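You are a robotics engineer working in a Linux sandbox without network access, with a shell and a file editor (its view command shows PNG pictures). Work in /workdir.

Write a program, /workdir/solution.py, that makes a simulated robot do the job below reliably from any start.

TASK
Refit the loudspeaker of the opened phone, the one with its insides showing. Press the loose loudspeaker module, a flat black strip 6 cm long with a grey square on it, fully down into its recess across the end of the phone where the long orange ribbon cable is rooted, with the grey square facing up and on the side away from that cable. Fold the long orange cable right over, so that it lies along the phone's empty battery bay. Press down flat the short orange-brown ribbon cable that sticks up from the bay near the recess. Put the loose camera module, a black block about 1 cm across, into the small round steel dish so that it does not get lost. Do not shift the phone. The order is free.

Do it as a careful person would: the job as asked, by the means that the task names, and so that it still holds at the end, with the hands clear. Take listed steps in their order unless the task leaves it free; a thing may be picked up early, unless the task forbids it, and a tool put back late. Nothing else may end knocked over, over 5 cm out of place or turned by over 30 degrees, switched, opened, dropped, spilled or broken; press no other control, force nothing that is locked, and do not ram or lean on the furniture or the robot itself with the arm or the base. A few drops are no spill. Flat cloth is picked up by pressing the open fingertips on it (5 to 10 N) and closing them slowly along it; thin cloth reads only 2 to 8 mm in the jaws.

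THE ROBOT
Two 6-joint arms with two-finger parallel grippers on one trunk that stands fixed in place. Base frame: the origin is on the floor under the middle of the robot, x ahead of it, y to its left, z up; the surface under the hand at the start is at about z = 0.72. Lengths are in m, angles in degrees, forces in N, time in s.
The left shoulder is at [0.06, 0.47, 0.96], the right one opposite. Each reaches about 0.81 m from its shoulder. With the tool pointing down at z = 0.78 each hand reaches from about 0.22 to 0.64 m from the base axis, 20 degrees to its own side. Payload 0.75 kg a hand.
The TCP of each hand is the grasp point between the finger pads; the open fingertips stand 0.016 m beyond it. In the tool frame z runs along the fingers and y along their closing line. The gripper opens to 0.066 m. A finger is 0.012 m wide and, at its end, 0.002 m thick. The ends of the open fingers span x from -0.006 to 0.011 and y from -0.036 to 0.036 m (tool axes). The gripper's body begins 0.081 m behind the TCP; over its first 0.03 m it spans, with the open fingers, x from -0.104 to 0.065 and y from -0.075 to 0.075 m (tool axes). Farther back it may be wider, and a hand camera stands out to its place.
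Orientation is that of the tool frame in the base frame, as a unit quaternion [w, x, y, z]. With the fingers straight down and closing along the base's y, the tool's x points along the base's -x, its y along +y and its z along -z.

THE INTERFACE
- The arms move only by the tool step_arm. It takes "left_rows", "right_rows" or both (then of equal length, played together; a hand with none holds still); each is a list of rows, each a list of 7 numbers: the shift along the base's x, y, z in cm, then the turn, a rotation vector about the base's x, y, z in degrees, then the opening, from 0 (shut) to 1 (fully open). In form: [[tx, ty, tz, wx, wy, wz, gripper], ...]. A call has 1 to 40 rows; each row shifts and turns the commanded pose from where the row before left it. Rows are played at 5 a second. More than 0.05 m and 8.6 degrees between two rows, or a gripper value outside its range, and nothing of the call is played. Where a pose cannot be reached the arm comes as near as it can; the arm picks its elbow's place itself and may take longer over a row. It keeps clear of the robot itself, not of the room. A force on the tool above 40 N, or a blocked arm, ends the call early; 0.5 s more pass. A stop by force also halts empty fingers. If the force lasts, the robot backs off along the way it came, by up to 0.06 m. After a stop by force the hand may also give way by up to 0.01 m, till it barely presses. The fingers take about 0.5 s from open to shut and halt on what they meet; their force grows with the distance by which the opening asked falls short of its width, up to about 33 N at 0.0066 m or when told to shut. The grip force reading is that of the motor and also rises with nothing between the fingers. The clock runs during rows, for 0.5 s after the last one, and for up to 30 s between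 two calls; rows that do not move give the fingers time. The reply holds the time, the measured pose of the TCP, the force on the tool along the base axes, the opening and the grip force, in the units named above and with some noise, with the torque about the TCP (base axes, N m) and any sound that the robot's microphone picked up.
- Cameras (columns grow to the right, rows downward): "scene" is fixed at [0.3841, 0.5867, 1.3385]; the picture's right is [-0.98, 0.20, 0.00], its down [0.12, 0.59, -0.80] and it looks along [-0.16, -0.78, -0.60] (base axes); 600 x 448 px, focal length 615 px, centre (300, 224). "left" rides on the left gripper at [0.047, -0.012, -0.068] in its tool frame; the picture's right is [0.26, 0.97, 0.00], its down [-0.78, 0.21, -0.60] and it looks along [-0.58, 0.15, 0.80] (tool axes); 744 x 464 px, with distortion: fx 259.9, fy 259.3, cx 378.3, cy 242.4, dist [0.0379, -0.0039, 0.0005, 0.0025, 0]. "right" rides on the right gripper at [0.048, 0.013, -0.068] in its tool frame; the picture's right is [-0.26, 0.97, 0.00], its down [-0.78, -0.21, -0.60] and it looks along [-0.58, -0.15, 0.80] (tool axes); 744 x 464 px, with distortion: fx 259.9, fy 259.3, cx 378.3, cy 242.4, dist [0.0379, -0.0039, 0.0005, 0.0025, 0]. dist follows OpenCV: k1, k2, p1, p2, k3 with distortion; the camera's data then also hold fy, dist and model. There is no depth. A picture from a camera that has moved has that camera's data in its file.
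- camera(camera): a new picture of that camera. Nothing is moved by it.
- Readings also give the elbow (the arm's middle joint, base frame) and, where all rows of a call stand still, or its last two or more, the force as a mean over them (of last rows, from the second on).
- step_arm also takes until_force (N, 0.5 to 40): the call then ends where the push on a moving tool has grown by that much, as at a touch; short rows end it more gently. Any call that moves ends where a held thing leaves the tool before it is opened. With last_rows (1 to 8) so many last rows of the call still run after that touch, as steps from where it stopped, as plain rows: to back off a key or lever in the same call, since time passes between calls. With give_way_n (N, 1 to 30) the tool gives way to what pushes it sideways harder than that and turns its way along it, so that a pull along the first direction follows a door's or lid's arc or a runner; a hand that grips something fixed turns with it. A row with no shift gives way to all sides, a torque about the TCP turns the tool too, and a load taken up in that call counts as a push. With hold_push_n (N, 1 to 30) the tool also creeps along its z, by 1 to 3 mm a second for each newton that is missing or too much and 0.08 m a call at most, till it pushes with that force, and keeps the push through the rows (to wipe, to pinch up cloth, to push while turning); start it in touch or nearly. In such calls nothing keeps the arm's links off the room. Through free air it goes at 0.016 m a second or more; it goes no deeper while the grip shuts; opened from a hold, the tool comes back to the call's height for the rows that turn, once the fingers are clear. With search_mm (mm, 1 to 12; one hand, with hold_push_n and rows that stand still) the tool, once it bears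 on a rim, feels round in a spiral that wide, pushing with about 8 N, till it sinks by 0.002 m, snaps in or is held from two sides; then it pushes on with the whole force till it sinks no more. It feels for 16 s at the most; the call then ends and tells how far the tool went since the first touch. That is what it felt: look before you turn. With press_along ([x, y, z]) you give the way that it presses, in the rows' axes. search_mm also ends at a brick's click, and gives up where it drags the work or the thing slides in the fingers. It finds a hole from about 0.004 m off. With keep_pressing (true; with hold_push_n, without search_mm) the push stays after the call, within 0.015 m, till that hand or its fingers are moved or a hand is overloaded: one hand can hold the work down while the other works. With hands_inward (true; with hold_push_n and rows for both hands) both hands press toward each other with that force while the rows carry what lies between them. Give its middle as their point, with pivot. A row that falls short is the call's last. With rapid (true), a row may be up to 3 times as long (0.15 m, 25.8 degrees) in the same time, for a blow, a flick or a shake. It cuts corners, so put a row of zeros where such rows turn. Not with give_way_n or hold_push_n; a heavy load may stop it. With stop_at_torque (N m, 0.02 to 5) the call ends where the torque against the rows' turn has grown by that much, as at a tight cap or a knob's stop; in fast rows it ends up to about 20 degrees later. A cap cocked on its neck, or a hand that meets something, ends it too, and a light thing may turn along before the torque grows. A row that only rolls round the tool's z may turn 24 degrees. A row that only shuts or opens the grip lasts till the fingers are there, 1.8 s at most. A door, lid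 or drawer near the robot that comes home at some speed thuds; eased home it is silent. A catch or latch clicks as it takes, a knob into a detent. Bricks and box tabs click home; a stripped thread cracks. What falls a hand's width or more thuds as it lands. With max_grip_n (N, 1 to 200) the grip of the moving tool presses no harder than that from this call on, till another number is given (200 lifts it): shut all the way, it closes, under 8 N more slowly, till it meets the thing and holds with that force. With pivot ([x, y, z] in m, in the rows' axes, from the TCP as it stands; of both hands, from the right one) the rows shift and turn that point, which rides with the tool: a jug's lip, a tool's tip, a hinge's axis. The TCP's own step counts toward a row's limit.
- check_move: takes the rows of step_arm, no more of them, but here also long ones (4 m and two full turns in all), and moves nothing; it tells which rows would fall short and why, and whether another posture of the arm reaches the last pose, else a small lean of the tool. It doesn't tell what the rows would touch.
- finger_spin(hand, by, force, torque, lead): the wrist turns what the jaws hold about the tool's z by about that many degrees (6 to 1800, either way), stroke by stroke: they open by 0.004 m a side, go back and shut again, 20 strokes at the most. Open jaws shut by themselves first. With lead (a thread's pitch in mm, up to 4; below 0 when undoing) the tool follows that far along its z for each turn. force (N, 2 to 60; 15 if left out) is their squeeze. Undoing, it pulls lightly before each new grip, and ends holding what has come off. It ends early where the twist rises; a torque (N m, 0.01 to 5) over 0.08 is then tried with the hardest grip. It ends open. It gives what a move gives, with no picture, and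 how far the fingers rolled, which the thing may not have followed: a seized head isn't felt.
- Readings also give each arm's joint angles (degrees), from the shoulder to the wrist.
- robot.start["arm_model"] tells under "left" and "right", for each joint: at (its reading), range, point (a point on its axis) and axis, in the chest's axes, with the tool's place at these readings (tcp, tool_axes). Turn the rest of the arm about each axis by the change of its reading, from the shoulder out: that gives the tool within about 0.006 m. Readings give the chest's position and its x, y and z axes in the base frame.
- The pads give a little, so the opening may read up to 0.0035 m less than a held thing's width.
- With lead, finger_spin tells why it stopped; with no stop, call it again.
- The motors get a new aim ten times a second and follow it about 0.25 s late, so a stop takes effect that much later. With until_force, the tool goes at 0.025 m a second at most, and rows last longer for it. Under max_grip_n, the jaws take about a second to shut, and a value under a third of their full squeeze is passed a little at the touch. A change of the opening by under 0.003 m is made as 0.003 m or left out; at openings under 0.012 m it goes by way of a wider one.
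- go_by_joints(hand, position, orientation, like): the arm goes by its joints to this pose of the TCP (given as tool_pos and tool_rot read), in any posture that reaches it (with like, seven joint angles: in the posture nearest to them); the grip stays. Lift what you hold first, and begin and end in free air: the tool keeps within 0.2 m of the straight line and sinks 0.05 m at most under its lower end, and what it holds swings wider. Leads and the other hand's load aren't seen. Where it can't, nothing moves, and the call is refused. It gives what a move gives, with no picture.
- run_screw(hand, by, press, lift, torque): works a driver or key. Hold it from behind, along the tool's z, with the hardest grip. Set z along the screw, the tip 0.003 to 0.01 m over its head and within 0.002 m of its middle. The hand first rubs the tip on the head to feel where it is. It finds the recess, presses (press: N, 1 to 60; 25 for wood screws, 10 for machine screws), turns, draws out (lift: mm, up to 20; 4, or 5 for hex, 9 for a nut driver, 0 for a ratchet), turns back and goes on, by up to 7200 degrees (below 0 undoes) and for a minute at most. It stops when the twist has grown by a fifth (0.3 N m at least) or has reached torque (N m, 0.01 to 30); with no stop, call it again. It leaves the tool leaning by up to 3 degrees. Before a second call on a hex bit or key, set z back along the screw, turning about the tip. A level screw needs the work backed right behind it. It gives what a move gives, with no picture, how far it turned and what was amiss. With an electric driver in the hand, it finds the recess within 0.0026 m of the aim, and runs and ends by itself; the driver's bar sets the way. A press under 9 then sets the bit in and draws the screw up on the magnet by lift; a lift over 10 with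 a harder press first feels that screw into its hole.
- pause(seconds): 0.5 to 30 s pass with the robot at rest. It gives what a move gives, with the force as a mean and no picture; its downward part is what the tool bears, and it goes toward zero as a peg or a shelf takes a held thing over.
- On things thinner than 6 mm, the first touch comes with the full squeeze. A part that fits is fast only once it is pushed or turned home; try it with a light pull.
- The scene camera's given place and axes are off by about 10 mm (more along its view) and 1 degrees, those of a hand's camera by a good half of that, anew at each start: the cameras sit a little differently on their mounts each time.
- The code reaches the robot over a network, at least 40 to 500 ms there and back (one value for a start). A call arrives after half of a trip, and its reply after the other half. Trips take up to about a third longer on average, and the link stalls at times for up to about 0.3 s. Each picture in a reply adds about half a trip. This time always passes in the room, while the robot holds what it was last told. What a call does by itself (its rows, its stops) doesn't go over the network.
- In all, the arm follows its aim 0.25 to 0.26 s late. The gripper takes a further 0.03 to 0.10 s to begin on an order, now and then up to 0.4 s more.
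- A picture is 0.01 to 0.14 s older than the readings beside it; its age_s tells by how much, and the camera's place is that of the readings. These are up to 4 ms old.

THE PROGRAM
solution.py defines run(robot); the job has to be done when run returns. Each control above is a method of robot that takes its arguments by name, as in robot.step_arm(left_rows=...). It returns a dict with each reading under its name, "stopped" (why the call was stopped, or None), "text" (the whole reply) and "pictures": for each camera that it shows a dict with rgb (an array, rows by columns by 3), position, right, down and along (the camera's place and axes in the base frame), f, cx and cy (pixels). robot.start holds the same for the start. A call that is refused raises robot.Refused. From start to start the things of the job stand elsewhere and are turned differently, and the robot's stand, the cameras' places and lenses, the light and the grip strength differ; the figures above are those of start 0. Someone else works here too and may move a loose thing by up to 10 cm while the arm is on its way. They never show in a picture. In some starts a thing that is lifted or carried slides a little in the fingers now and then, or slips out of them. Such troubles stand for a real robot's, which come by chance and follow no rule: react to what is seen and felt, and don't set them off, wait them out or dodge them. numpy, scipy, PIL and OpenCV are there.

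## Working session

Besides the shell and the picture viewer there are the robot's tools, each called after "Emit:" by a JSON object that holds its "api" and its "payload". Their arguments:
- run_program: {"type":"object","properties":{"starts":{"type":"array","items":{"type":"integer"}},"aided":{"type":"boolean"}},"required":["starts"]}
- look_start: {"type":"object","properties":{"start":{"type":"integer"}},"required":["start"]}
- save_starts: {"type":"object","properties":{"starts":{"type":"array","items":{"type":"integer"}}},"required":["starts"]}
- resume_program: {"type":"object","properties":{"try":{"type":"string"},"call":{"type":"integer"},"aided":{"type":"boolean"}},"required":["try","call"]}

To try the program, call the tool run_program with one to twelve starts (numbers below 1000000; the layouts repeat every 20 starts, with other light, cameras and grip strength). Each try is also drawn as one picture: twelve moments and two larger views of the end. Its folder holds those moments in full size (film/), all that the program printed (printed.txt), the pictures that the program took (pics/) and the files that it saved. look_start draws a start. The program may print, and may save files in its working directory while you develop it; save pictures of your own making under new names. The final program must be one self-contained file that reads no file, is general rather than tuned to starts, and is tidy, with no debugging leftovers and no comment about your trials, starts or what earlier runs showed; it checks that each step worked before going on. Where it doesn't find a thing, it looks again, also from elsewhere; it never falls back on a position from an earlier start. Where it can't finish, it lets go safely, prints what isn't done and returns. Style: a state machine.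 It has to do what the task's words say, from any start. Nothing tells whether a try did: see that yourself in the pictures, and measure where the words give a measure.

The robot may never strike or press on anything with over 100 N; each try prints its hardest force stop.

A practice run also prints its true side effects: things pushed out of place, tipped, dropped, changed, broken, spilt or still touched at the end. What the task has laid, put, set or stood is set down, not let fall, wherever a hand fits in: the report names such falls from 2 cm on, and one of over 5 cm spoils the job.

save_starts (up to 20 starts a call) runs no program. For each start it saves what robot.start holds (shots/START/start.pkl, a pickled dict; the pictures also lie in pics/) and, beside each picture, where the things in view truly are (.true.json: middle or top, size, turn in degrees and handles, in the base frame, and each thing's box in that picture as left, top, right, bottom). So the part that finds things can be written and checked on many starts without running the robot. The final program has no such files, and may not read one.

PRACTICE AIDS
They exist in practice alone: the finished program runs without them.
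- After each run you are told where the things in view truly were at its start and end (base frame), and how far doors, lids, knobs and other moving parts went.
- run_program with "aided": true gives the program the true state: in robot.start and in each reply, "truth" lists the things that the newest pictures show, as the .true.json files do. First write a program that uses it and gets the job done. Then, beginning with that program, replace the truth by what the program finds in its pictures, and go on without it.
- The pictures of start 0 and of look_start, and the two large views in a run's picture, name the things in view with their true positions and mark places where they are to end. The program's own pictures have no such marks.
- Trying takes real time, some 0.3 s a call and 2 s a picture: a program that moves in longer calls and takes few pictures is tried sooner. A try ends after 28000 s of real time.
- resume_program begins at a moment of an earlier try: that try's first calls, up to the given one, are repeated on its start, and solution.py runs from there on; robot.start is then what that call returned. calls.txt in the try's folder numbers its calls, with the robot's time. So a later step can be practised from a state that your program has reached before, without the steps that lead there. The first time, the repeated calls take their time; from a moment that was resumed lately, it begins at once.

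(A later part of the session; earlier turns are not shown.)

```bash
cd /workdir && cat src/30_arm.py
```

```text
# ---------------------------------------------------------------- arms

JOINTS = [0, 1, 3, 4, 5, 6]                             # the readings that belong to real joints
SHOULDER = np.eye(6)[1]                                 # the joint that lowers the arm
TIP_CORNER = 6.3 * MM                                   # from the middle of a finger's end to where it touches
WRIST_BACK = 0.216                                      # from the fingertips to the wrist's centre
STIFFNESS = np.array([150, 200, 340, 90, 90, 22])       # N m per radian
FRICTION = np.radians([0.15, 1.3, 0.35, 0.25, 0.35, 0.25])  # how far each joint trails its command
JITTER = np.radians([0.1, 0.25, 0.4, 0.15, 0.3, 0.2])   # scatter of where each joint comes to rest
SPARE = np.radians([4, 3, 20, 4, 4, 12])                # kept from each joint's limits
TOUCH_FORCE = 6.5                                       # newtons; a little more than the joints' friction reads as
BODY_FRONT, BODY_TOP = 0.187, 0.92                      # the platform that the arms stand on
HAND_CORNERS = np.array([(x, y, z) for x, y in ((-0.107, -0.03), (-0.107, 0.03), (0.075, -0.04), (0.075, 0.04), (0, -0.08), (0, 0.08))
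                         for z in (-0.1, -0.17)])
OFFSET_SPREAD = np.r_[np.radians([0.5, 0.5, 0.5, 4, 4, 6, 0.4, 0.4]), [4 * MM] * 3, [1 * MM] * 3]


def stance(point, heading, lean):
    """Fingertip pose with a level closing line and the lowest part of the fingers' ends at this point.

    At heading 0 the camera is on the far side of the hand; a positive lean swings the fingers its way.
    """
    R = turn(Z * heading) @ turn(-Y * lean) @ np.diag([1, -1, -1])
    ahead = TIP_HALF_WIDTH * np.clip(lean / 0.4, -0.8, 0.8)
    return Pose(R, np.add(point, turn(Z * heading) @ (ahead, 0, TIP_CORNER * abs(np.sin(lean)))))


class Arm:
    """One arm, steered by the true pose of its fingertips in spite of friction and false readings."""

    def __init__(self, robot, side):
        self.robot, self.side = robot, side
        self.sign = 1 if side == "left" else -1
        model, chest = robot.start["arm_model"][side], np.array(robot.start["chest position"])
        self.zero, self.limits = np.radians(model["at"])[JOINTS], np.radians(model["range"])[JOINTS]
        self.pivots, self.axes = np.array(model["point"])[JOINTS] + chest, unit(model["axis"])[JOINTS]
        self.shoulder = self.pivots[1]
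        self.rest, self.ready = stance((0.36, 0.32 * self.sign, 1.0), np.pi, 0), stance((0.38, 0.1 * self.sign, 0.93), np.pi, 0)
        tool_axes = Rotation.from_matrix(np.array(model["tool_axes"]).T).as_matrix()
        self.tool = Pose(tool_axes, chest + model["tcp"])
        self.offsets = np.zeros(14)     # six joints, tilt and shift of the arm's foot, shift of the fingers
        self.gaps, self.gap = [], np.zeros(6)
        self._take(robot.start)
        self.given_mount = self.mount = self._read_tip().inv() @ given_place(robot.start["pictures"][side])
        self.command, self.grip = self.joints.copy(), self.opening
        self._forget_trail()

    def _forget_trail(self):
        """Each joint comes to rest off its command by a sag and by its friction; both are learnt on the way."""
        self.trail = np.stack([np.zeros(6), FRICTION], 1)
        self.trail_doubt = np.array([np.diag([np.radians(1.5), f / 4]) ** 2 for f in FRICTION])

    # -- kinematics

    def forward(self, joints):
        """Fingertip pose and Jacobian for these joint angles."""
        chain, axes, pivots = Pose(), [], []
        for axis, pivot, angle in zip(self.axes, self.pivots, joints - self.zero):
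            axes.append(chain.R @ axis)
            pivots.append(chain @ pivot)
            R = turn(axis * angle)
            chain = chain @ Pose(R, pivot - R @ pivot)
        tip = chain @ self.tool @ TIP
        return tip, np.vstack([np.cross(axes, tip.t - pivots).T, np.transpose(axes)])

    def inverse(self, tip, seed):
        """Joint angles near `seed` that give this fingertip pose, or None."""
        joints = np.array(seed)
        for _ in range(40):
            pose, J = self.forward(joints)
            error = pose.step_to(tip)
            if np.abs(error).max() < 1e-5:
                return joints
            step = np.linalg.solve(J.T @ J + 1e-6 * np.eye(6), J.T @ error)
            joints += step * min(1, 0.3 / np.abs(step).max())
        return None

    def _corrections(self, offsets):
        tilt = turn((*offsets[6:8], 0))
        return Pose(tilt, self.shoulder - tilt @ self.shoulder + offsets[8:11]), Pose(t=offsets[11:])

    def modelled(self, joints, offsets=None):
        """The true pose of the fingertips at these joint readings."""
        offsets = self.offsets if offsets is None else offsets
        foot, fingers = self._corrections(offsets)
        return foot @ self.forward(joints + offsets[:6])[0] @ fingers

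    @property
    def tip(self):
        return self.modelled(self.joints)

    def joints_for(self, tip, seed=None):
        """The joint readings at which the fingertips truly have this pose, or None."""
        foot, fingers = self._corrections(self.offsets)
        if seed is None:
            reach = tip.t - self.shoulder
            swing = np.arctan2(-self.sign * reach[1], reach[0])
            seed = np.array([swing, 0.4, 1.5, 0, 1.1, wrapped(swing + np.pi + self.sign * tip.yaw)])
        joints = self.inverse(foot.inv() @ tip @ fingers.inv(), seed + self.offsets[:6])
        return None if joints is None else seed + wrapped(joints - self.offsets[:6] - seed)

    def reaches(self, tip, least_spare=SPARE):
        """The joint readings for this pose if it is within easy reach and clear of the robot's body, else None."""
        if np.linalg.norm(tip @ (-Z * WRIST_BACK) - self.shoulder) > 0.65:
            return None
        joints = self.joints_for(tip)
        if joints is None:
            return None
        spare = np.minimum(joints - self.limits[:, 0], self.limits[:, 1] - joints)
        corners = self.forward(joints)[0] @ HAND_CORNERS
        clear = (corners[:, 0] > BODY_FRONT) | (corners[:, 2] > BODY_TOP)
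        clear &= (tip @ HAND_CORNERS)[:, 2] > TABLE + 0.028
        return joints if (spare > least_spare).all() and clear.all() else None

    # -- readings

    def _read_tip(self):
        w, x, y, z = self.reply[self.side + "_tool_rot"]
        return Pose(Rotation.from_quat([x, y, z, w]).as_matrix(), self.reply[self.side + "_tool_pos"]) @ TIP

    def _take(self, reply):
        self.reply = reply
        coarse = np.radians(reply[self.side + "_joint angles"])[JOINTS]
        tip = self._read_tip()
        fine = self.inverse(tip.moved(self.gap[:3] + tip.R @ self.gap[3:]), coarse)
        self.joints = coarse if fine is None else fine
        self.opening = reply[self.side + "_gripper_width"]
        self.force = np.array(reply[self.side + "_ft_force"])

    def _learn_gap(self, tip):
        """The readings miss the pose that comes with a picture by a fixed shift in base axes and one in tool axes."""
        self.gaps.append(np.c_[np.eye(3), tip.R, np.clip(tip.t - self._read_tip().t, -3 * MM, 3 * MM)])
        rows = np.vstack(self.gaps + [0.2 * np.eye(6, 7)])
        self.gap = np.linalg.lstsq(rows[:, :6], rows[:, 6], rcond=None)[0]

    @property
    def holding(self):
        return bool(self.grip == 0 and self.opening > 2 * MM)

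    def photograph(self):
        picture = self.robot.camera(camera=self.side)["pictures"][self.side]
        tip = given_place(picture) @ self.given_mount.inv()
        self._learn_gap(tip)
        joints = self.inverse(tip, self.joints)
        if joints is not None:
            self.joints = joints
        view = View(picture, self, self.joints)
        view.pose = self.tip @ self.mount
        return view

    # -- motion

    def _play(self, commands, **options):
        """Send the motors through these joint commands, one row each or more where the step is long."""
        commands = np.clip(commands, *(self.limits + (0.01, -0.01)).T)
        rows, before = [], self.forward(self.command)[0] @ TIP.inv()
        for command in commands:
            after = self.forward(command)[0] @ TIP.inv()
            step = before.step_to(after)
            parts = int(max(np.linalg.norm(step[:3]) / 0.048, np.linalg.norm(step[3:]) / 0.145)) + 1
            row = [*(step[:3] * 100 / parts), *np.degrees(step[3:] / parts), np.clip(self.grip / FULL_OPENING, 0, 1)]
            rows += [[float(value) for value in row]] * parts
            before = after
        self.command = commands[-1]
        for first in range(0, len(rows), 40):
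            self._take(self.robot.step_arm(**{self.side + "_rows": rows[first:first + 40]}, **options))
            if self.reply["stopped"] or "out of reach" in self.reply["text"]:
                self.command = self.joints.copy()
                self._forget_trail()
                raise Failed(f"the {self.side} arm did not get there: {self.reply['stopped'] or 'out of reach'}")

    def _learn_trail(self, goal, way, travel):
        """Update each joint's sag and friction from how far it missed its goal."""
        for k in np.flatnonzero(np.abs(way) > 0.5):
            row, doubt = np.array([1, -way[k]]), self.trail_doubt[k]
            doubt += np.diag([np.radians(0.02) + 0.02 * travel, FRICTION[k] * (0.02 + 0.2 * min(travel, 1))]) ** 2
            gain = doubt @ row / (row @ doubt @ row + JITTER[k] ** 2)
            self.trail[k] = np.clip(self.trail[k] + gain * (self.joints[k] - goal[k]),
                                    (-0.07, 0.3 * FRICTION[k]), (0.07, 2 * FRICTION[k]))
            doubt -= np.outer(gain, row @ doubt)

    def _path(self, tips, pace):
        """Joint goals, one a row, that take the fingertips along straight lines through these poses."""
        goals, place = [self.joints], self.tip.t
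        for tip in tips:
            first, last = goals[-1], self.joints_for(tip)
            if last is None:
                raise Failed(f"the {self.side} arm cannot reach {tip.t.round(3)}")
            roll = first[5] + wrapped(last[5] - first[5])
            last[5] = roll if abs(roll) < np.radians(190) else wrapped(roll)
            last = np.clip(last, *self.limits.T)
            count = int(max(np.linalg.norm(tip.t - place) / pace, np.abs(last - first).max() / min(8 * pace, 0.13))) + 1
            for share in np.arange(1, count) / count:
                between = first + share * (last - first)
                straight = self.joints_for(Pose(self.modelled(between).R, place + share * (tip.t - place)), between)
                goals.append(between if straight is None else straight)
            goals.append(last)
            place = tip.t
        return goals

    def follow(self, tips, pace=0.02, free=True):
        """Move the fingertips through these poses, `pace` a row, pushing each joint through its friction."""
        goals = self._path(tips, pace)
        sag, friction = self.trail.T
        way, anchor, commands = np.zeros(6), goals[0], []
        for goal in goals[1:]:
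            moving = np.abs(goal - anchor) > np.radians(0.025)
            way, anchor = np.where(moving, np.sign(goal - anchor), way), np.where(moving, goal, anchor)
            commands.append(goal - sag + way * friction)
        eased = goals[-1] - sag + way * friction * (1, 0.3, 0.7, 1, 1, 1)
        self._play(commands + [commands[-1]] * 2 + [eased] * free)
        if free:
            self._learn_trail(goals[-1], way, np.linalg.norm((goals[-1] - goals[0])[:5]))

    def go(self, tip, pace=0.02, within=2 * MM, within_height=1.5 * MM):
        """Move to this pose and correct until the fingertips rest that close to it, sideways and in height."""
        if np.linalg.norm(self.tip.t - tip.t) > 3 * MM:
            self.follow([tip], pace)
        for _ in range(24):
            error = self.tip.step_to(tip)
            aside = np.linalg.norm(error[:2])
            if abs(error[2]) > max(within, within_height) or aside > 4 * MM or np.linalg.norm(error[3:]) > 0.05:
                self.follow([tip], pace)
            elif aside > within or abs(error[5]) * 0.04 > within:
                self._nudge(error)
            else:
                return
        if np.linalg.norm(self.tip.t - tip.t) > 2 * MM + within:
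            raise Failed(f"the {self.side} hand does not settle at {tip.t.round(3)}")

    def _nudge(self, error):
        """Take out most of a small error: sideways with the wrist, whose joints stick least, in height with the shoulder."""
        J, share = self.forward(self.joints)[1], np.array([0.2, 0, 0, 1, 1, 1])
        step = 0.6 * share * (np.linalg.pinv(J[[0, 1, 5]] * share) @ error[[0, 1, 5]])
        step[1] = 0.5 * error[2] / J[2, 1]
        self._play([self.command + step])

    def touch_down(self, tip, beyond=4 * MM):
        """Lower the fingertips until they touch, or to at most `beyond` under this pose; gives how much higher they stop."""
        self.follow([tip.moved(Z * max(3.5 * MM - beyond, MM))], 5 * MM, free=False)
        for _ in range(12):
            before = self.tip.t[2]
            left = before - tip.t[2] + beyond
            if left < 0.4 * MM:
                self._play([self.command - SHOULDER * 0.7 * self.trail[1, 1]] * 2)     # or the hand would go on sinking
                break
            self._play([self.command + self._yield(-Z * np.clip(left / (2.5 * MM), 0.4, 2))] * 2)
            if before - self.tip.t[2] < 0.25 * MM and self.force[2] > TOUCH_FORCE:
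                break
        return self.tip.t[2] - tip.t[2]

    def correct_height(self, error):
        """Take out an error in the fingertips' height that a touch has shown."""
        self.offsets[10] -= error

    def lift_off(self):
        """Leave a surface by the shoulder alone, so that the fingertips do not drag on it."""
        self._play([self.joints - self.trail[:, 0] - SHOULDER * (self.trail[1, 1] + 0.015)] * 2)

    def _yield(self, force):
        """By how much the joints' commands must lead for the fingertips to exert this force."""
        return self.forward(self.joints)[1][:3].T @ force / STIFFNESS

    def press(self, force):
        """From a light touch, push down until the force reads about this much."""
        for _ in range(6):
            missing = min(force - self.force[2], 35 - np.linalg.norm(self.force))
            if missing < 3:
                return
            self._play([self.command + self._yield(-Z * min(missing / 2, 8))] * 4)

    def set_opening(self, width, **options):
        self.grip = width
        self._play([self.command] * 3, **options)

    def park(self):
        """Go to a resting place off to the side, from free air; this also makes the motors' aim known again."""
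        tool, self.command = self.rest @ TIP.inv(), self.inverse(self.rest, self.joints_for(self.rest))
        x, y, z, w = Rotation.from_matrix(tool.R).as_quat().tolist()
        self._take(self.robot.go_by_joints(hand=self.side, position=tool.t.tolist(), orientation=[w, x, y, z],
                                           like=np.degrees(np.insert(self.command, 2, 0)).tolist()))
        self._forget_trail()


def calibrate(arms, views):
    """Find each camera's mount, then the offsets under which all views agree on the table's grain."""
    own = [[view for view in views if view.arm is arm] for arm in arms]
    for arm, group in zip(arms, own):
        arm.mount = find_mount(group, arm.given_mount)
    pairs = [pair for group in own for pair in itertools.combinations(group, 2)] + list(zip(*own))

    def cameras(offsets):
        return {view: arm.modelled(view.joints, part) @ arm.mount
                for arm, group, part in zip(arms, own, np.split(offsets, 2)) for view in group}

    def misfit(offsets):
        poses = cameras(offsets)
        return np.concatenate([grain_misfit(a, poses[a], rays, poses[b], twins) for a, b, rays, twins in matches])

    offsets = np.concatenate([arm.offsets for arm in arms])
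    for search in (0.04, 0.02, 0.003):
        for view, pose in cameras(offsets).items():
            view.pose = pose
        matches = [(a, b, *match_grain(a, b, search)) for a, b in pairs]
        matches = [match for match in matches if len(match[2])]
        if len(matches) < len(views):
            raise Failed("too little of the table's grain was matched")
        offsets = solve(misfit, offsets, np.tile(OFFSET_SPREAD, 2), rounds=6)
    if np.median(np.abs(misfit(offsets))) > 0.8:
        raise Failed("the views do not agree")
    for view, pose in cameras(offsets).items():
        view.pose = pose
    for arm, part in zip(arms, np.split(offsets, 2)):
        arm.offsets = part
```

```bash
cd /workdir && cat src/50_job.py
```

```text
# ---------------------------------------------------------------- the job

SEAT = np.array([-0.3, -1.8, 2.2]) * MM     # the middle of the recess's floor, in the phone's frame
IN_PLACE = Pose()                           # the loudspeaker's pose in the frame of that seat
PHONE_MIDDLE, PHONE_SIZE = np.array([(2, 62, 0), (74, 151, 7)]) * MM
SPEAKER_SIZE = np.array([59.6, 21, 3]) * MM
RELEASE = 9 * MM            # the loudspeaker is let go this far over that floor, with the fingers clear of the phone's rim
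DIVIDER, RIM = 6.4 * MM, 7.6 * MM   # heights of the recess's walls: the one toward the bay, and the others
LEVEL = np.radians(2.5)     # it lies level when it is seen to tilt by less
PLAY = np.array([6, 3, 3]) * MM     # how far from its place it may be seen to lie within those walls
PRESS_FORCE = 28            # newtons
FLAT = np.radians(14)       # a cable that is seen lower than this lies flat
UPRIGHT = np.radians(80)    # the shut fingers can lay down a cable that is lower than this
PHONE_LOOKOUTS = np.array([(60, 30, 30), (30, -25, 30), (30, 115, 30)]) * MM    # in the phone's frame
MOST_ATTEMPTS = 12          # for each part of the job
MOST_STEPS = 250


class Job(Bench):
    """The state machine. Each state is a method that takes one step and returns the next state.

    Each part of the job has a state that checks it by eye. That state either passes or leads to the states
    that do the work, and these lead back to it. The job ends when all checks pass in a row.
    """

    def __init__(self, robot):
        super().__init__(robot)
        self.troubles = (Failed, robot.Refused, np.linalg.LinAlgError, cv2.error)
        self.parts = {self.survey: "surveying the bench",
                      self.check_long_cable: "folding the long cable over",
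                      self.check_short_cable: "pressing the short cable flat",
                      self.check_module: "putting the camera module into the dish",
                      self.check_speaker: "pressing the loudspeaker into its recess"}
        self.part, self.done, self.attempts = None, set(), collections.Counter()
        self.attempts_before_round = 0
        self.angle = 0.0         # of the cable that was last looked at
        self.lie = IN_PLACE     # of the loudspeaker, in its seat's frame
        self.pressed = False

    def run(self):
        state = self.next_part
        for _ in range(MOST_STEPS):
            try:
                state = state()
            except self.troubles as trouble:
                print(f"{state.__name__}: {trouble}")
                state = self.next_part if isinstance(trouble, Moved) and not self.arm.holding else self.recover
            if state is None:
                break
        left = [name for part, name in self.parts.items() if part not in self.done]
        print("Not done: " + "; ".join(left) if left else "All done.")

    # -- from part to part

    def next_part(self):
        for part in self.parts:
            if part in self.done:
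                continue
            if self.attempts[part] < MOST_ATTEMPTS:
                self.part = part
                self.attempts[part] += 1
                return part
            if part in (self.survey, self.check_long_cable):    # nothing else is safe while that cable stands in the way
                return self.finish
        if sum(self.attempts.values()) == self.attempts_before_round:
            return self.finish
        self.attempts_before_round = sum(self.attempts.values())
        self.done &= {self.survey}
        return self.next_part

    def passed(self):
        self.attempts[self.part] -= 1
        self.done.add(self.part)
        return self.next_part

    def recover(self):
        """Set down what is held where it came from, and start afresh from the resting place."""
        arm, source, self.source = self.arm, self.source, None
        if arm:
            arm.set_opening(arm.grip)
            if arm.holding and source:
                self.set_down(source)
            elif arm.holding:
                self.release()
            self.use(None)
            arm.park()
        return self.next_part

    def finish(self):
        self.use(None)

    def survey(self):
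        """Look over the bench with both hands, calibrate them on these views, and find the things."""
        self.use(None)
        for arm in self.arms:
            arm.park()
        shift = np.array([0.002, 0.004, 0.004]) * (self.attempts[self.part] - 1)
        self.views = [view for arm in self.arms for view in self.tour(arm, SURVEY, shift)]
        calibrate(self.arms, self.views)
        self.places = {shape: shape.locate(self.views, BENCH, BENCH_SPAN) for shape in (PHONE, SPEAKER, MODULE, DISH)}
        return self.passed()

    # -- cables

    def cable_is_flat(self, cable):
        self.look_at_phone()
        views = [self.view]
        for point in PHONE_LOOKOUTS:
            views.append(self.look_from(point))
            self.angle, score = cable.angle(views, self.places[PHONE])
            if score > 0.35:
                return self.angle < FLAT
        raise Failed(f"the {cable.name} is not clear in the pictures")

    def lay_down(self, cable, aside=0):
        """Follow the cable's arc down with the shut fingers, from well behind it and this far beside its middle."""
        distance = 0.8 * cable.length
        angles = np.r_[np.arange(self.angle + 0.5, 6 * MM / distance, -5 * MM / distance), 4 * MM / distance, 0]
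        self.stroke([cable.point(distance, angle) + X * aside for angle in angles], 0)

    def check_long_cable(self):
        if self.cable_is_flat(LONG_CABLE):
            return self.passed()
        return self.lay_long_cable if self.angle < UPRIGHT else self.raise_long_cable

    def raise_long_cable(self):
        """Straddle the overhanging cable and push its end past upright with the inner face of one finger."""
        points = []
        for angle in np.radians(np.arange(150, 55, -8)):
            below_end = 18 * MM * np.clip((angle - 1.2) / 0.4, 0, 1)
            distance = LONG_CABLE.length - 18 * MM + below_end
            points.append(LONG_CABLE.point(distance, angle) - Z * below_end * 0.8 + Y * FULL_OPENING / 2)
        self.stroke(points, FULL_OPENING)
        return self.next_part

    def lay_long_cable(self):
        self.lay_down(LONG_CABLE)
        return self.next_part

    def check_short_cable(self):
        return self.passed() if self.cable_is_flat(SHORT_CABLE) else self.lay_short_cable

    def lay_short_cable(self):
        self.lay_down(SHORT_CABLE, 4 * MM)     # clear of the bay's wall
        return self.next_part

    # -- camera module

    def in_dish(self):
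        """The fingertips' poses on the dish's floor, each with its lean and a cost."""
        centre = level(self.find(DISH)).t + Z * DISH_FLOOR
        return [(awkward(lean), stance(centre, heading, lean))
                for heading in np.radians(np.arange(0, 360, 30)) for lean in LEANS]

    def module_in_dish(self):
        """Look into the dish, and if need be once more from another side."""
        options = self.in_dish()
        for _ in range(2):
            arm, (floor,) = self.insist(Option(cost, [pose]) for cost, pose in options)
            self.come_over(arm, floor)
            arm.follow([hover(self.confirm(DISH, floor), TABLE + 0.05)], 0.015)
            self.confirm(DISH, floor)
            if dark_spot_in_dish(self.view, level(self.places[DISH])) > (5 * MM) ** 2:
                return True
            options = [(cost + 2 * (pose.R[:, 0] @ floor.R[:, 0]), pose) for cost, pose in options]
        return False

    def check_module(self):
        if self.places.get(MODULE) is None and self.module_in_dish():
            return self.passed()
        if apart(self.find(MODULE), self.find(DISH)) < 0.036:
            self.places[MODULE] = None
            raise Failed("it is not clear whether the camera module is in the dish")
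        return self.pick_module

    def drop_options(self, grips):
        """Ways from these grips to the dish; the module should stay about level."""
        for (cost, grasp), (_, drop) in itertools.product(grips, self.in_dish()):
            tilt = abs(drop.R[2, 0] - grasp.R[2, 0])
            if tilt < 0.5:
                yield Option(cost + tilt + 0.05 * abs(wrapped(drop.yaw - grasp.yaw)), [grasp, drop])

    def pick_module(self):
        plan = self.plan_move(MODULE, lambda: self.drop_options(self.grips(MODULE)))
        if plan is None:
            self.bring_closer(MODULE, self.places[DISH])
            return self.next_part
        self.pick(MODULE, plan[0], plan[1][0])
        return self.drop_module

    def drop_module(self):
        for _ in range(3):
            was = self.places[DISH]
            ways = self.drop_options([(0, self.source)])
            arm, (drop,) = self.insist((Option(cost, poses[1:]) for cost, poses in ways), [self.arm])
            arm.follow([raised(drop, CARRY + 5 * MM)], 0.012)
            self.spot(DISH)
            if apart(self.places[DISH], was) < 0.01:
                self.set_down(drop.moved(level(self.places[DISH]).t - level(was).t))
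                return self.next_part
        raise Failed("the dish keeps moving")

    # -- loudspeaker

    def seat(self, height=0):
        """The loudspeaker's pose at this height over its place in the phone."""
        phone = self.places[PHONE]
        return Pose.flat(*(phone @ SEAT)[:2], phone.yaw, phone.t[2] + SEAT[2] + height)

    def recess_is_empty(self):
        """The brass screw posts show on its floor."""
        self.look_at_phone()
        around = np.array([(x, y, 0) for x in (-1, 0, 1) for y in (-1, 0, 1)]) * 0.7 * MM
        posts = self.view.project(self.places[PHONE] @ (SCREW_POSTS[:, None] + around))
        return (sample(self.view.tan, posts).max(1) > 0.25).sum() >= 3

    def check_speaker(self):
        if self.places.get(SPEAKER) is not None:
            return self.pick_speaker
        self.lie = IN_PLACE
        return self.search_phone if self.recess_is_empty() else self.inspect_speaker

    def search_phone(self):
        """Look from several sides whether the loudspeaker has fallen onto the phone; if not, it is on the table."""
        views = [self.look_from(point) for point in (OVER_PHONE, *PHONE_LOOKOUTS)]
        guesses = SPEAKER.search(views, self.seat(2 * MM) @ (0.01, 0.03, 0), (0.1, 0.12), 8)
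        fits = [SQUARE.fit(views, SQUARE.fit(views, guess, TILTED, 5 * MM)[0], TILTED) for guess, _ in guesses]
        for pose, _, agreeing in sorted(fits, key=lambda fit: -fit[2]):
            off = self.seat().inv() @ pose @ SQUARE.middle - SQUARE.middle
            plate = np.hypot(*off[:2]) < 5 * MM and off[2] < -0.7 * MM      # a look-alike on the recess's floor
            if agreeing > 0.8 and not plate and has_black_body(views, pose):
                self.lie = self.seat().inv() @ pose
                inside = np.abs(self.lie @ SPEAKER.tops - PHONE_MIDDLE) < PHONE_SIZE / 2 - 1.5 * MM
                return self.inspect_speaker if inside[:, :2].all(1).any() else self.pick_speaker
        return self.pick_speaker

    def inspect_speaker(self):
        """Tell by a close look at its grey square whether it lies level in the recess or has caught on something."""
        above, = self.look_at_phone([SEAT + self.lie.t + Z * 0.022], (1, 3))
        self.arm.go(above, 0.015, 3 * MM, 3 * MM)
        view = self.arm.photograph()
        self.track_phone(view)
        guesses = [(self.seat() @ self.lie).moved(np.array([x, y, 0]) * MM) for x in (0, -4, 4) for y in (0, -4, 4)]
        pose, _, agreeing = max((SQUARE.fit([view], guess, TILTED, 4 * MM) for guess in guesses), key=lambda fit: fit[2])
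        if agreeing < 0.85 or not has_black_body([view], pose):
            if self.lie is IN_PLACE:
                return self.search_phone
            raise Failed("the loudspeaker is not clear in the picture")
        self.lie = self.seat().inv() @ pose
        if np.hypot(*self.lie.R[2, :2]) < LEVEL and (np.abs(self.lie.t) < PLAY).all():
            return self.passed() if self.pressed else self.press_speaker
        self.pressed = False
        return self.regrip_speaker if abs(self.lie.t[0]) > 0.01 or abs(self.lie.t[1]) > 0.018 else self.push_speaker

    def pick_speaker(self):
        """Take it by its ends, so that the fingers hide neither it nor the recess."""
        self.pressed = False
        self.find(PHONE)
        plan = self.plan_move(SPEAKER, lambda: [
            Option(cost, [grasp, self.seat(RELEASE) @ level(self.places[SPEAKER]).inv() @ grasp])
            for cost, grasp in self.grips(SPEAKER, (1, 3), 0.2)])
        if plan is None:
            self.bring_closer(SPEAKER, self.places[PHONE])
            return self.next_part
        self.pick(SPEAKER, plan[0], plan[1][0])
        return self.insert_speaker

    def regrip_speaker(self):
        """Take it by its ends again, with the fingers slanted as it lies on the phone."""
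        place = self.seat() @ self.lie
        grips = [(awkward(lean), stance(Z * 0.8 * MM, heading, lean)) for heading in (np.pi / 2, -np.pi / 2) for lean in LEANS]
        arm, (grasp, _) = self.insist(Option(cost, [place @ grip, self.seat(RELEASE) @ grip]) for cost, grip in grips)
        held = grasp.inv() @ place
        self.come_over(arm, grasp)
        arm.go(grasp @ Pose(t=-Z * 0.025), 0.015, 2 * MM)
        place, _, agreeing = SQUARE.fit([arm.photograph()], place, TILTED)
        if agreeing < 0.85:
            raise Failed("the loudspeaker is not clear in the picture")
        grasp = place @ held.inv()
        arm.go(grasp.moved(place.R[:, 2] * 9 * MM), 0.008, 0.7 * MM)
        if arm.touch_down(grasp, 0) > 2 * MM:
            raise Failed("the fingers met something beside the loudspeaker")
        self.take(SPEAKER, arm.tip.inv() @ place)
        return self.insert_speaker

    def insert_speaker(self):
        """Measure how it sits in the fingers, then steer it over the recess by eye and let go."""
        arm, view = self.arm, self.arm.photograph()
        pose, _, agreeing = SPEAKER.fit([view], arm.tip @ self.held, HELD)
        if agreeing < 0.75:
            raise Failed("the loudspeaker sits askew in the fingers")
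        held, square = arm.tip.inv() @ pose, arm.tip.inv() @ SQUARE.fit([view], pose, SLID)[0]
        arm.go(raised(self.seat(), CARRY) @ held.inv(), 0.012, 3 * MM)
        for _ in range(10):
            view = arm.photograph()
            self.track_phone(view)
            pose, _, agreeing = SQUARE.fit([view], arm.tip @ square, SLID, 3 * MM)
            if agreeing < 0.6:
                raise Failed("the loudspeaker has turned in the fingers")
            if np.linalg.norm(pose.t - (arm.tip @ square).t) > 0.5 * MM:
                held, square = arm.tip.inv() @ pose @ square.inv() @ held, arm.tip.inv() @ pose
            miss = (arm.tip @ held).step_to(self.seat(RELEASE))
            if np.hypot(*miss[:2]) < 0.5 * MM and abs(miss[2]) < 2.4 * MM and abs(miss[5]) < 0.012:
                self.release()
                return self.next_part
            arm.go(self.seat(RELEASE) @ held.inv(), 5 * MM, 0.35 * MM, 2 * MM)
        raise Failed("the loudspeaker does not line up with the recess")

    def push_speaker(self):
        """Push its highest side inward by closing one finger against it, just over the wall that it has caught on."""
        side = max((X, -X, Y, -Y), key=lambda side: (self.lie @ (side * SPEAKER_SIZE / 2))[2])
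        edge = self.lie @ (side * SPEAKER_SIZE / 2 + X * np.clip(0.6 * self.lie.yaw * side[1], -0.018, 0.018))
        middle = SEAT + edge + side * (6 * MM - FULL_OPENING / 2)
        middle[2] = (DIVIDER if side[1] > 0 else RIM) + 1.4 * MM
        tip, = self.look_at_phone([middle], (1, 3) if side[0] else (0, 2))
        arm = self.arm
        self.come_over(arm, tip)
        for _ in range(4):
            arm.go(tip.moved(Z * 9 * MM), 0.015, 1 * MM)
            self.track_phone(arm.photograph())
            if abs(arm.touch_down(tip, 0)) < 0.6 * MM:      # any lower, and the finger would push the phone
                finger = (self.seat().inv() @ arm.tip.t) @ side + FULL_OPENING / 2
                travel = finger - np.abs(side) @ SPEAKER_SIZE / 2 + 1 * MM
                arm.set_opening(max(FULL_OPENING - 2 * travel, 0))
                arm.lift_off()
                self.rise()
                return self.next_part
            arm.lift_off()
        raise Failed("the finger does not come to rest at the height of the loudspeaker's edge")

    def press_speaker(self):
        """Press on its middle with the shut fingers."""
        top, = self.look_at_phone([SEAT + Z * SPEAKER_SIZE], range(4))
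        arm = self.arm
        self.come_over(arm, top, 0)
        arm.go(top.moved(Z * 9 * MM), 0.015, 1 * MM)
        arm.touch_down(top)
        arm.press(PRESS_FORCE)
        proud = arm.tip.t[2] - top.t[2]
        arm.lift_off()
        self.rise()
        if abs(proud) > 2.2 * MM:
            raise Failed(f"the loudspeaker's top is {proud / MM:.1f} mm from where it should be")
        self.pressed = True
        return self.next_part


def run(robot):
    Job(robot).run()
```

```bash
cd /workdir && cat src/10_geometry.py src/20_views.py
```

```text
"""Refit a phone's loudspeaker, lay down its two ribbon cables and put its camera module in the dish.

Each hand calibrates its camera on its own fingertips and its joints on the grain of the table.
All lengths are in metres; angles are in radians unless a name says otherwise.
"""
import collections
import functools
import itertools

import cv2
import numpy as np
from scipy.spatial.transform import Rotation

TABLE = 0.72
MM = 0.001
X, Y, Z = np.eye(3)


class Failed(Exception):
    """A step did not work; the message says what was seen."""


class Moved(Failed):
    """A thing is no longer where a move was planned for."""


# ---------------------------------------------------------------- geometry

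def turn(vector):
    """Rotation matrix of a rotation vector."""
    return cv2.Rodrigues(np.array(vector, float))[0]


def turn_vector(matrix):
    return Rotation.from_matrix(matrix).as_rotvec()


def unit(vectors):
    vectors = np.asarray(vectors, float)
    return vectors / np.maximum(np.linalg.norm(vectors, axis=-1, keepdims=True), 1e-12)


def wrapped(angle, period=2 * np.pi):
    return (angle + period / 2) % period - period / 2


class Pose:
    """A rigid placement; `pose @ other` chains placements or maps points."""

    def __init__(self, R=np.eye(3), t=(0, 0, 0)):
        self.R, self.t = np.array(R, float), np.array(t, float)

    @classmethod
    def flat(cls, x, y, yaw, z=TABLE):
        return cls(turn(Z * yaw), (x, y, z))

    def __matmul__(self, other):
        if isinstance(other, Pose):
            return Pose(self.R @ other.R, self.R @ other.t + self.t)
        return np.asarray(other, float) @ self.R.T + self.t

    def inv(self):
        return Pose(self.R.T, -self.t @ self.R)

    def moved(self, step):
        """Shifted by step[:3] and, if given, turned about its own origin by step[3:]."""
        return Pose(turn(step[3:]) @ self.R if len(step) > 3 else self.R, self.t + step[:3])

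    def step_to(self, other):
        return np.r_[other.t - self.t, turn_vector(other.R @ self.R.T)]

    @property
    def yaw(self):
        return np.arctan2(self.R[1, 0], self.R[0, 0])


def solve(misfit, x, spread, softness=0.7, rounds=4):
    """Robust least squares: minimise misfit(x), with x expected within `spread` of zero."""
    x, prior = np.array(x, float), np.ones(len(x)) / np.square(spread)
    for _ in range(rounds):
        r = misfit(x)
        J = np.stack([(misfit(x + 1e-6 * e) - r) / 1e-6 for e in np.eye(len(x))], 1)
        scale = max(softness, 1.5 * np.median(np.abs(r))) if len(r) else softness
        weighted = J.T / (1 + (r / scale) ** 2)
        x -= np.linalg.solve(weighted @ J + np.diag(prior), weighted @ r + prior * x)
    return x


# ---------------------------------------------------------------- pictures

TIP = Pose(t=(0.0035, 0, 0.016))        # middle of the fingers' ends, in the tool frame
TIP_HALF_WIDTH = 4.9 * MM
TIP_THICKNESS = 2.1 * MM
FULL_OPENING = 0.066
OUTER_EDGE = np.array([0.205, 0.43, -1])    # run of a finger's edges, back from its end
INNER_EDGE = np.array([-0.354, 0.096, -1])


def sample(image, pixels):
    """Values of a one-channel float image at these pixels; NaN outside it."""
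    flat = pixels.reshape(1, -1, 2).astype(np.float32)
    parts = [cv2.remap(image, flat[:, i:i + 30000], None, cv2.INTER_LINEAR, borderValue=np.nan)
             for i in range(0, flat.shape[1], 30000)]
    return np.concatenate(parts, 1).reshape(pixels.shape[:-1])


def blurred(image, sigma, weight=None):
    if weight is None:
        return cv2.GaussianBlur(image, (0, 0), sigma)
    return blurred(image * weight, sigma) / (blurred(weight, sigma) + 1e-6)


def disc(size):
    return cv2.getStructuringElement(cv2.MORPH_ELLIPSE, (size, size))


def given_place(picture):
    axes = np.array([picture["right"], picture["down"], picture["along"]]).T
    return Pose(Rotation.from_matrix(axes).as_matrix(), picture["position"])


class Grid:
    """A level raster of points around the origin of `frame`; rows run along its x, columns along its y."""

    def __init__(self, frame, half_x, half_y, cell):
        self.frame, self.cell = frame, cell
        self.half = np.array([round(half_x / cell), round(half_y / cell)])

    def at(self, cells):
        xy = (np.asarray(cells, float) - self.half) * self.cell
        return self.frame @ np.concatenate([xy, np.zeros_like(xy[..., :1])], -1)

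    def cell_of(self, points):
        return (self.frame.inv() @ points)[..., :2] / self.cell + self.half

    def points(self):
        return self.at(np.moveaxis(np.indices(2 * self.half + 1), 0, -1))


class View:
    """A hand camera's picture, with the camera's true pose once that is known."""

    def __init__(self, picture, arm, joints):
        self.arm, self.joints, self.opening = arm, joints, arm.opening
        self.pose = given_place(picture)
        self.focal = np.array([picture["f"], picture.get("fy", picture["f"])])
        self.centre = np.array([picture["cx"], picture["cy"]]) - 0.5
        self.dist = np.array(picture.get("dist", np.zeros(5)), float)
        self.rgb = picture["rgb"].astype(np.float32)
        self.grey = self.rgb.mean(2)
        self._sort_pixels()

    def _sort_pixels(self):
        """Take the table's colour as the reference for tint and brightness, and mask the bare table."""
        smooth = blurred(self.rgb, 1.2) + 4
        level = smooth.mean(2)
        red, blue = np.log(smooth[..., 0] / smooth[..., 1]), np.log(smooth[..., 2] / smooth[..., 1])
        sandy = (level > 0.5 * np.percentile(level, 90)) & (red - blue > 0.2)
        if sandy.sum() < 1000:
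            sandy = level >= np.percentile(level, 90)
        self.table_level = np.median(level[sandy])
        self.red = red - np.median(red[sandy])
        self.yellow = blue / min(np.median(blue[sandy]), -0.1)
        self.light = level / self.table_level
        tan = blurred(self.rgb[..., :2].mean(2) - self.rgb[..., 2], 0.7)
        self.tan = np.clip(tan / max(np.median(tan[sandy]), 10), -0.2, 1)
        wood = (np.abs(self.red) < 0.13) & (self.yellow > 0.3) & (self.yellow < 1.7) & (self.light > 0.4)
        wood = cv2.morphologyEx(wood.astype(np.uint8), cv2.MORPH_OPEN, disc(5))
        _, labels, stats, _ = cv2.connectedComponentsWithStats(1 - wood)
        speck = stats[:, cv2.CC_STAT_AREA] < 500
        speck[np.unique(labels[self.light < 0.3])] = False
        self.wood = (wood | speck[labels]).astype(np.float32)

    @property
    def cell(self):
        """What one pixel covers on the table below the camera."""
        return (self.pose.t[2] - TABLE) / self.focal[0]

    def project(self, points, pose=None):
        local = (pose or self.pose).inv() @ points
        depth = np.maximum(local[..., 2], 1e-3)
        x, y = local[..., 0] / depth, local[..., 1] / depth
        k1, k2, p1, p2, _ = self.dist
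        r = np.minimum(x * x + y * y, 6)
        gain = 1 + k1 * r + k2 * r * r
        bent = np.stack([x * gain + 2 * p1 * x * y + p2 * (r + 2 * x * x),
                         y * gain + 2 * p2 * x * y + p1 * (r + 2 * y * y)], -1)
        return bent * self.focal + self.centre

    def rays(self, pixels):
        bent = ((np.asarray(pixels, float) - self.centre) / self.focal).reshape(-1, 1, 2)
        straight = cv2.undistortPointsIter(bent, np.eye(3), self.dist, None, None, (3, 20, 1e-9)).reshape(-1, 2)
        return np.c_[straight, np.ones(len(straight))]

    def ground(self, rays, pose=None, z=TABLE):
        pose = pose or self.pose
        way = rays @ pose.R.T
        return pose.t + way * ((z - pose.t[2]) / np.minimum(way[:, 2], -1e-3))[:, None]

    def from_above(self, grid, *images):
        """The images as they would look on the grid; NaN where the picture does not reach."""
        pixels = self.project(grid.points()).astype(np.float32)
        return [cv2.remap(image, pixels, None, cv2.INTER_LINEAR, borderValue=(np.nan,) * 3) for image in images]

    def detail(self, points):
        """How many pixels cover a square millimetre of the table at these points."""
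        away = points - self.pose.t
        depth = np.maximum(away @ self.pose.R[:, 2], 0.5 * np.linalg.norm(away, axis=-1))
        return (self.focal[0] * MM) ** 2 * np.abs(away[..., 2]) / depth ** 3

    def clear(self):
        """1 where the hand's own fingers do not hide the room."""
        mask = np.ones(self.grey.shape, np.uint8)
        for side in (-1, 1):
            rings = []
            for back, front, rear, inner, outer in ((0, 4.9, -4.9, 0, 2.1), (35, 15, -17.5, 3, 17.5),
                                                    (50, 22, -23, 4, 32), (75, 24, -27, 4, 36), (100, 24, -27, 4, 36)):
                rings.append([(x * MM, side * (self.opening / 2 + y * MM), -back * MM)
                              for x in (front, rear) for y in (inner, outer)])
            for near, far in zip(rings, rings[1:]):
                corners = np.array(near + far)
                spans = np.linspace(corners[:, None], corners[None], 9).reshape(-1, 3)
                spans = spans[(self.arm.mount.inv() @ spans)[:, 2] > 0.008]
                if len(spans):
                    pixels = np.clip(self.project(spans, self.arm.mount), -3000, 3000)
                    cv2.fillConvexPoly(mask, cv2.convexHull(np.round(pixels).astype(np.int32)), 0)
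        return cv2.erode(mask, disc(5)).astype(np.float32)


class Edges:
    """Points on the edges of a thing, each with the edge's run and the direction to its brighter side."""

    def __init__(self, lines, spacing):
        rows = []
        for start, end, brighter in lines:
            start, end = np.array(start, float), np.array(end, float)
            count = max(2, round(np.linalg.norm(end - start) / spacing))
            rows += [(start + (end - start) * (k + 1) / (count + 1), unit(end - start), unit(brighter))
                     for k in range(count)]
        self.points, self.run, self.brighter = np.moveaxis(np.array(rows), 1, 0)

    def seen(self, view, camera):
        """Pixels and pixel normals of the edges, for a camera placed in the thing's frame."""
        pixels = view.project(self.points, camera)
        normals = unit(view.project(self.points + 1e-4 * self.run, camera) - pixels)[:, ::-1] * (1, -1)
        side = ((view.project(self.points + 1e-4 * self.brighter, camera) - pixels) * normals).sum(1)
        return pixels, normals * np.where(side < 0, -1, 1)[:, None]

    def find(self, view, image, camera, reach, least, clear=None):
        """Look across each edge for the rise in brightness; gives a misfit function and who was found."""
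        pixels, normals = self.seen(view, camera)
        steps = np.arange(-reach - 1.5, reach + 1.6, 0.5)
        profile = sample(image, pixels[:, None] + normals[:, None] * steps[:, None])
        rise, steps = np.nan_to_num(profile[:, 4:] - profile[:, :-4], nan=-1), steps[2:-2]
        best = (rise * (1 - 0.3 * (steps / reach) ** 2))[:, 1:-1].argmax(1) + 1
        before, peak, after = (rise[np.arange(len(best)), best + k] for k in (-1, 0, 1))
        offset = steps[best] + 0.25 * np.clip((before - after) / np.minimum(before - 2 * peak + after, -1e-9), -2, 2)
        visible = np.isfinite(profile).all(1) if clear is None else sample(clear, pixels) > 0.99
        found = visible & (peak > least) & (peak > 0.9 * np.maximum(before, after))
        points, marks, normals = self.points[found], (pixels + normals * offset[:, None])[found], normals[found]
        return lambda pose: ((view.project(points, pose) - marks) * normals).sum(1), found, visible


def finger_edges(opening):
    lines = []
    for side in (-1, 1):
        mirror = np.array([1, side, 1])
        front = np.array([TIP_HALF_WIDTH, opening / 2, 0]) * mirror
        rear = front * (-1, 1, 1)
        outer = front + Y * side * TIP_THICKNESS
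        lines += [(front, rear, Z - Y * side), (outer, outer + 0.025 * OUTER_EDGE * mirror, X + Y * side),
                  (rear, rear + 0.025 * INNER_EDGE * mirror, -X - Y * side)]
    return Edges(lines, 1.5 * MM)


def find_mount(views, nominal):
    """The camera's pose in the fingertip frame, from the fingers' outline in pictures at one opening."""
    view, edges = views[0], finger_edges(views[0].opening)
    image = np.minimum(np.max([v.grey / v.table_level for v in views], 0), 0.85).astype(np.float32)
    pixels, normals = edges.seen(view, nominal)
    shift = np.zeros(3)
    for span, step, across in ((0.02, 0.002, 5), (0.003, 0.0007, 2.5)):
        ticks = np.arange(-span, span + 1e-9, step)
        shifts = shift + np.array(list(itertools.product(ticks, ticks, 2 * ticks))) @ nominal.R.T
        pixels, soft = view.project(edges.points - shifts[:, None], nominal), blurred(image, across / 2)
        contrast = sample(soft, pixels + normals * across) - sample(soft, pixels - normals * across)
        shift = shifts[np.nan_to_num(contrast).mean(1).argmax()]
    step = np.r_[shift, 0, 0, 0]
    for reach in (5, 3, 2):
        misfit, found, _ = edges.find(view, image, nominal.moved(step), reach, 0.06)
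        step = solve(lambda s: misfit(nominal.moved(s)), step, [0.03] * 3 + [0.025] * 3, 0.4)
    if (np.abs(misfit(nominal.moved(step))) < 0.7).sum() < 0.6 * len(found):
        raise Failed("the fingertips are not clear in the picture")
    return nominal.moved(step)


def match_grain(first, second, search):
    """Rays of the same marks in the table's grain, as seen in two views."""
    none, half = np.zeros((0, 3)), 10
    low = min(first, second, key=lambda v: v.cell)
    cell, span = max(first.cell, second.cell), 1.5 * (low.pose.t[2] - TABLE)
    grid = Grid(Pose(t=(*low.ground(Z[None])[0, :2], TABLE)), span, span, cell)
    textures, masks = [], []
    for view in (first, second):
        shade = blurred(np.log(view.rgb[..., :2].mean(2) + 10), 0.6 * cell / view.cell)
        shade, mask = np.nan_to_num(view.from_above(grid, shade, cv2.erode(view.wood, disc(5))))
        mask = (mask > 0.99).astype(np.float32)
        textures.append((blurred(shade, 0.8, mask) - blurred(shade, 5, mask)) * mask)
        masks.append(cv2.blur(mask, (2 * half + 1,) * 2))
    usable = ((masks[0] > 0.9) & (masks[1] > 0.7)).astype(np.uint8)
    corners = cv2.goodFeaturesToTrack(textures[0], 200, 0.003, 9, mask=usable, blockSize=7)
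    if corners is None:
        return none, none
    reach = int(search / cell) + 2
    here, there = (np.pad(texture, half + reach) for texture in textures)
    size, pairs = 2 * half + 1, []
    for col, row in corners.reshape(-1, 2).astype(int):
        score = cv2.matchTemplate(there[row:row + size + 2 * reach, col:col + size + 2 * reach],
                                  here[row + reach:row + reach + size, col + reach:col + reach + size],
                                  cv2.TM_CCOEFF_NORMED)
        i, j = np.unravel_index(score.argmax(), score.shape)
        if score[i, j] < 0.6 or min(i, j) == 0 or max(i, j) == 2 * reach:
            continue
        w = score[i - 1:i + 2, j - 1:j + 2]
        skew = (w[2, 2] + w[0, 0] - w[0, 2] - w[2, 0]) / 4
        bend = np.array([[w[2, 1] + w[0, 1] - 2 * w[1, 1], skew], [skew, w[1, 2] + w[1, 0] - 2 * w[1, 1]]])
        if np.linalg.eigvalsh(bend).max() < -0.015:
            fine = np.linalg.solve(bend, [w[0, 1] - w[2, 1], w[1, 0] - w[1, 2]]) / 2
            pairs.append([row, col, row + i - reach + fine[0], col + j - reach + fine[1]])
    if len(pairs) < 10:
        return none, none
    pairs = np.array(pairs)
    _, agree = cv2.findHomography(pairs[:, :2], pairs[:, 2:], cv2.USAC_MAGSAC, 1.5)
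    if agree is None or agree.sum() < 10:
        return none, none
    pairs = pairs[agree.ravel() > 0]
    local = first.pose.inv() @ grid.at(pairs[:, :2]), second.pose.inv() @ grid.at(pairs[:, 2:])
    return [points / points[:, 2:] for points in local]


def grain_misfit(view, pose, rays, other_pose, other_rays):
    """By how many pixels the table marks of one view miss their twins in another."""
    local = other_pose.inv() @ view.ground(rays, pose)
    return ((local[:, :2] / local[:, 2:] - other_rays[:, :2]) * view.focal).ravel()
```

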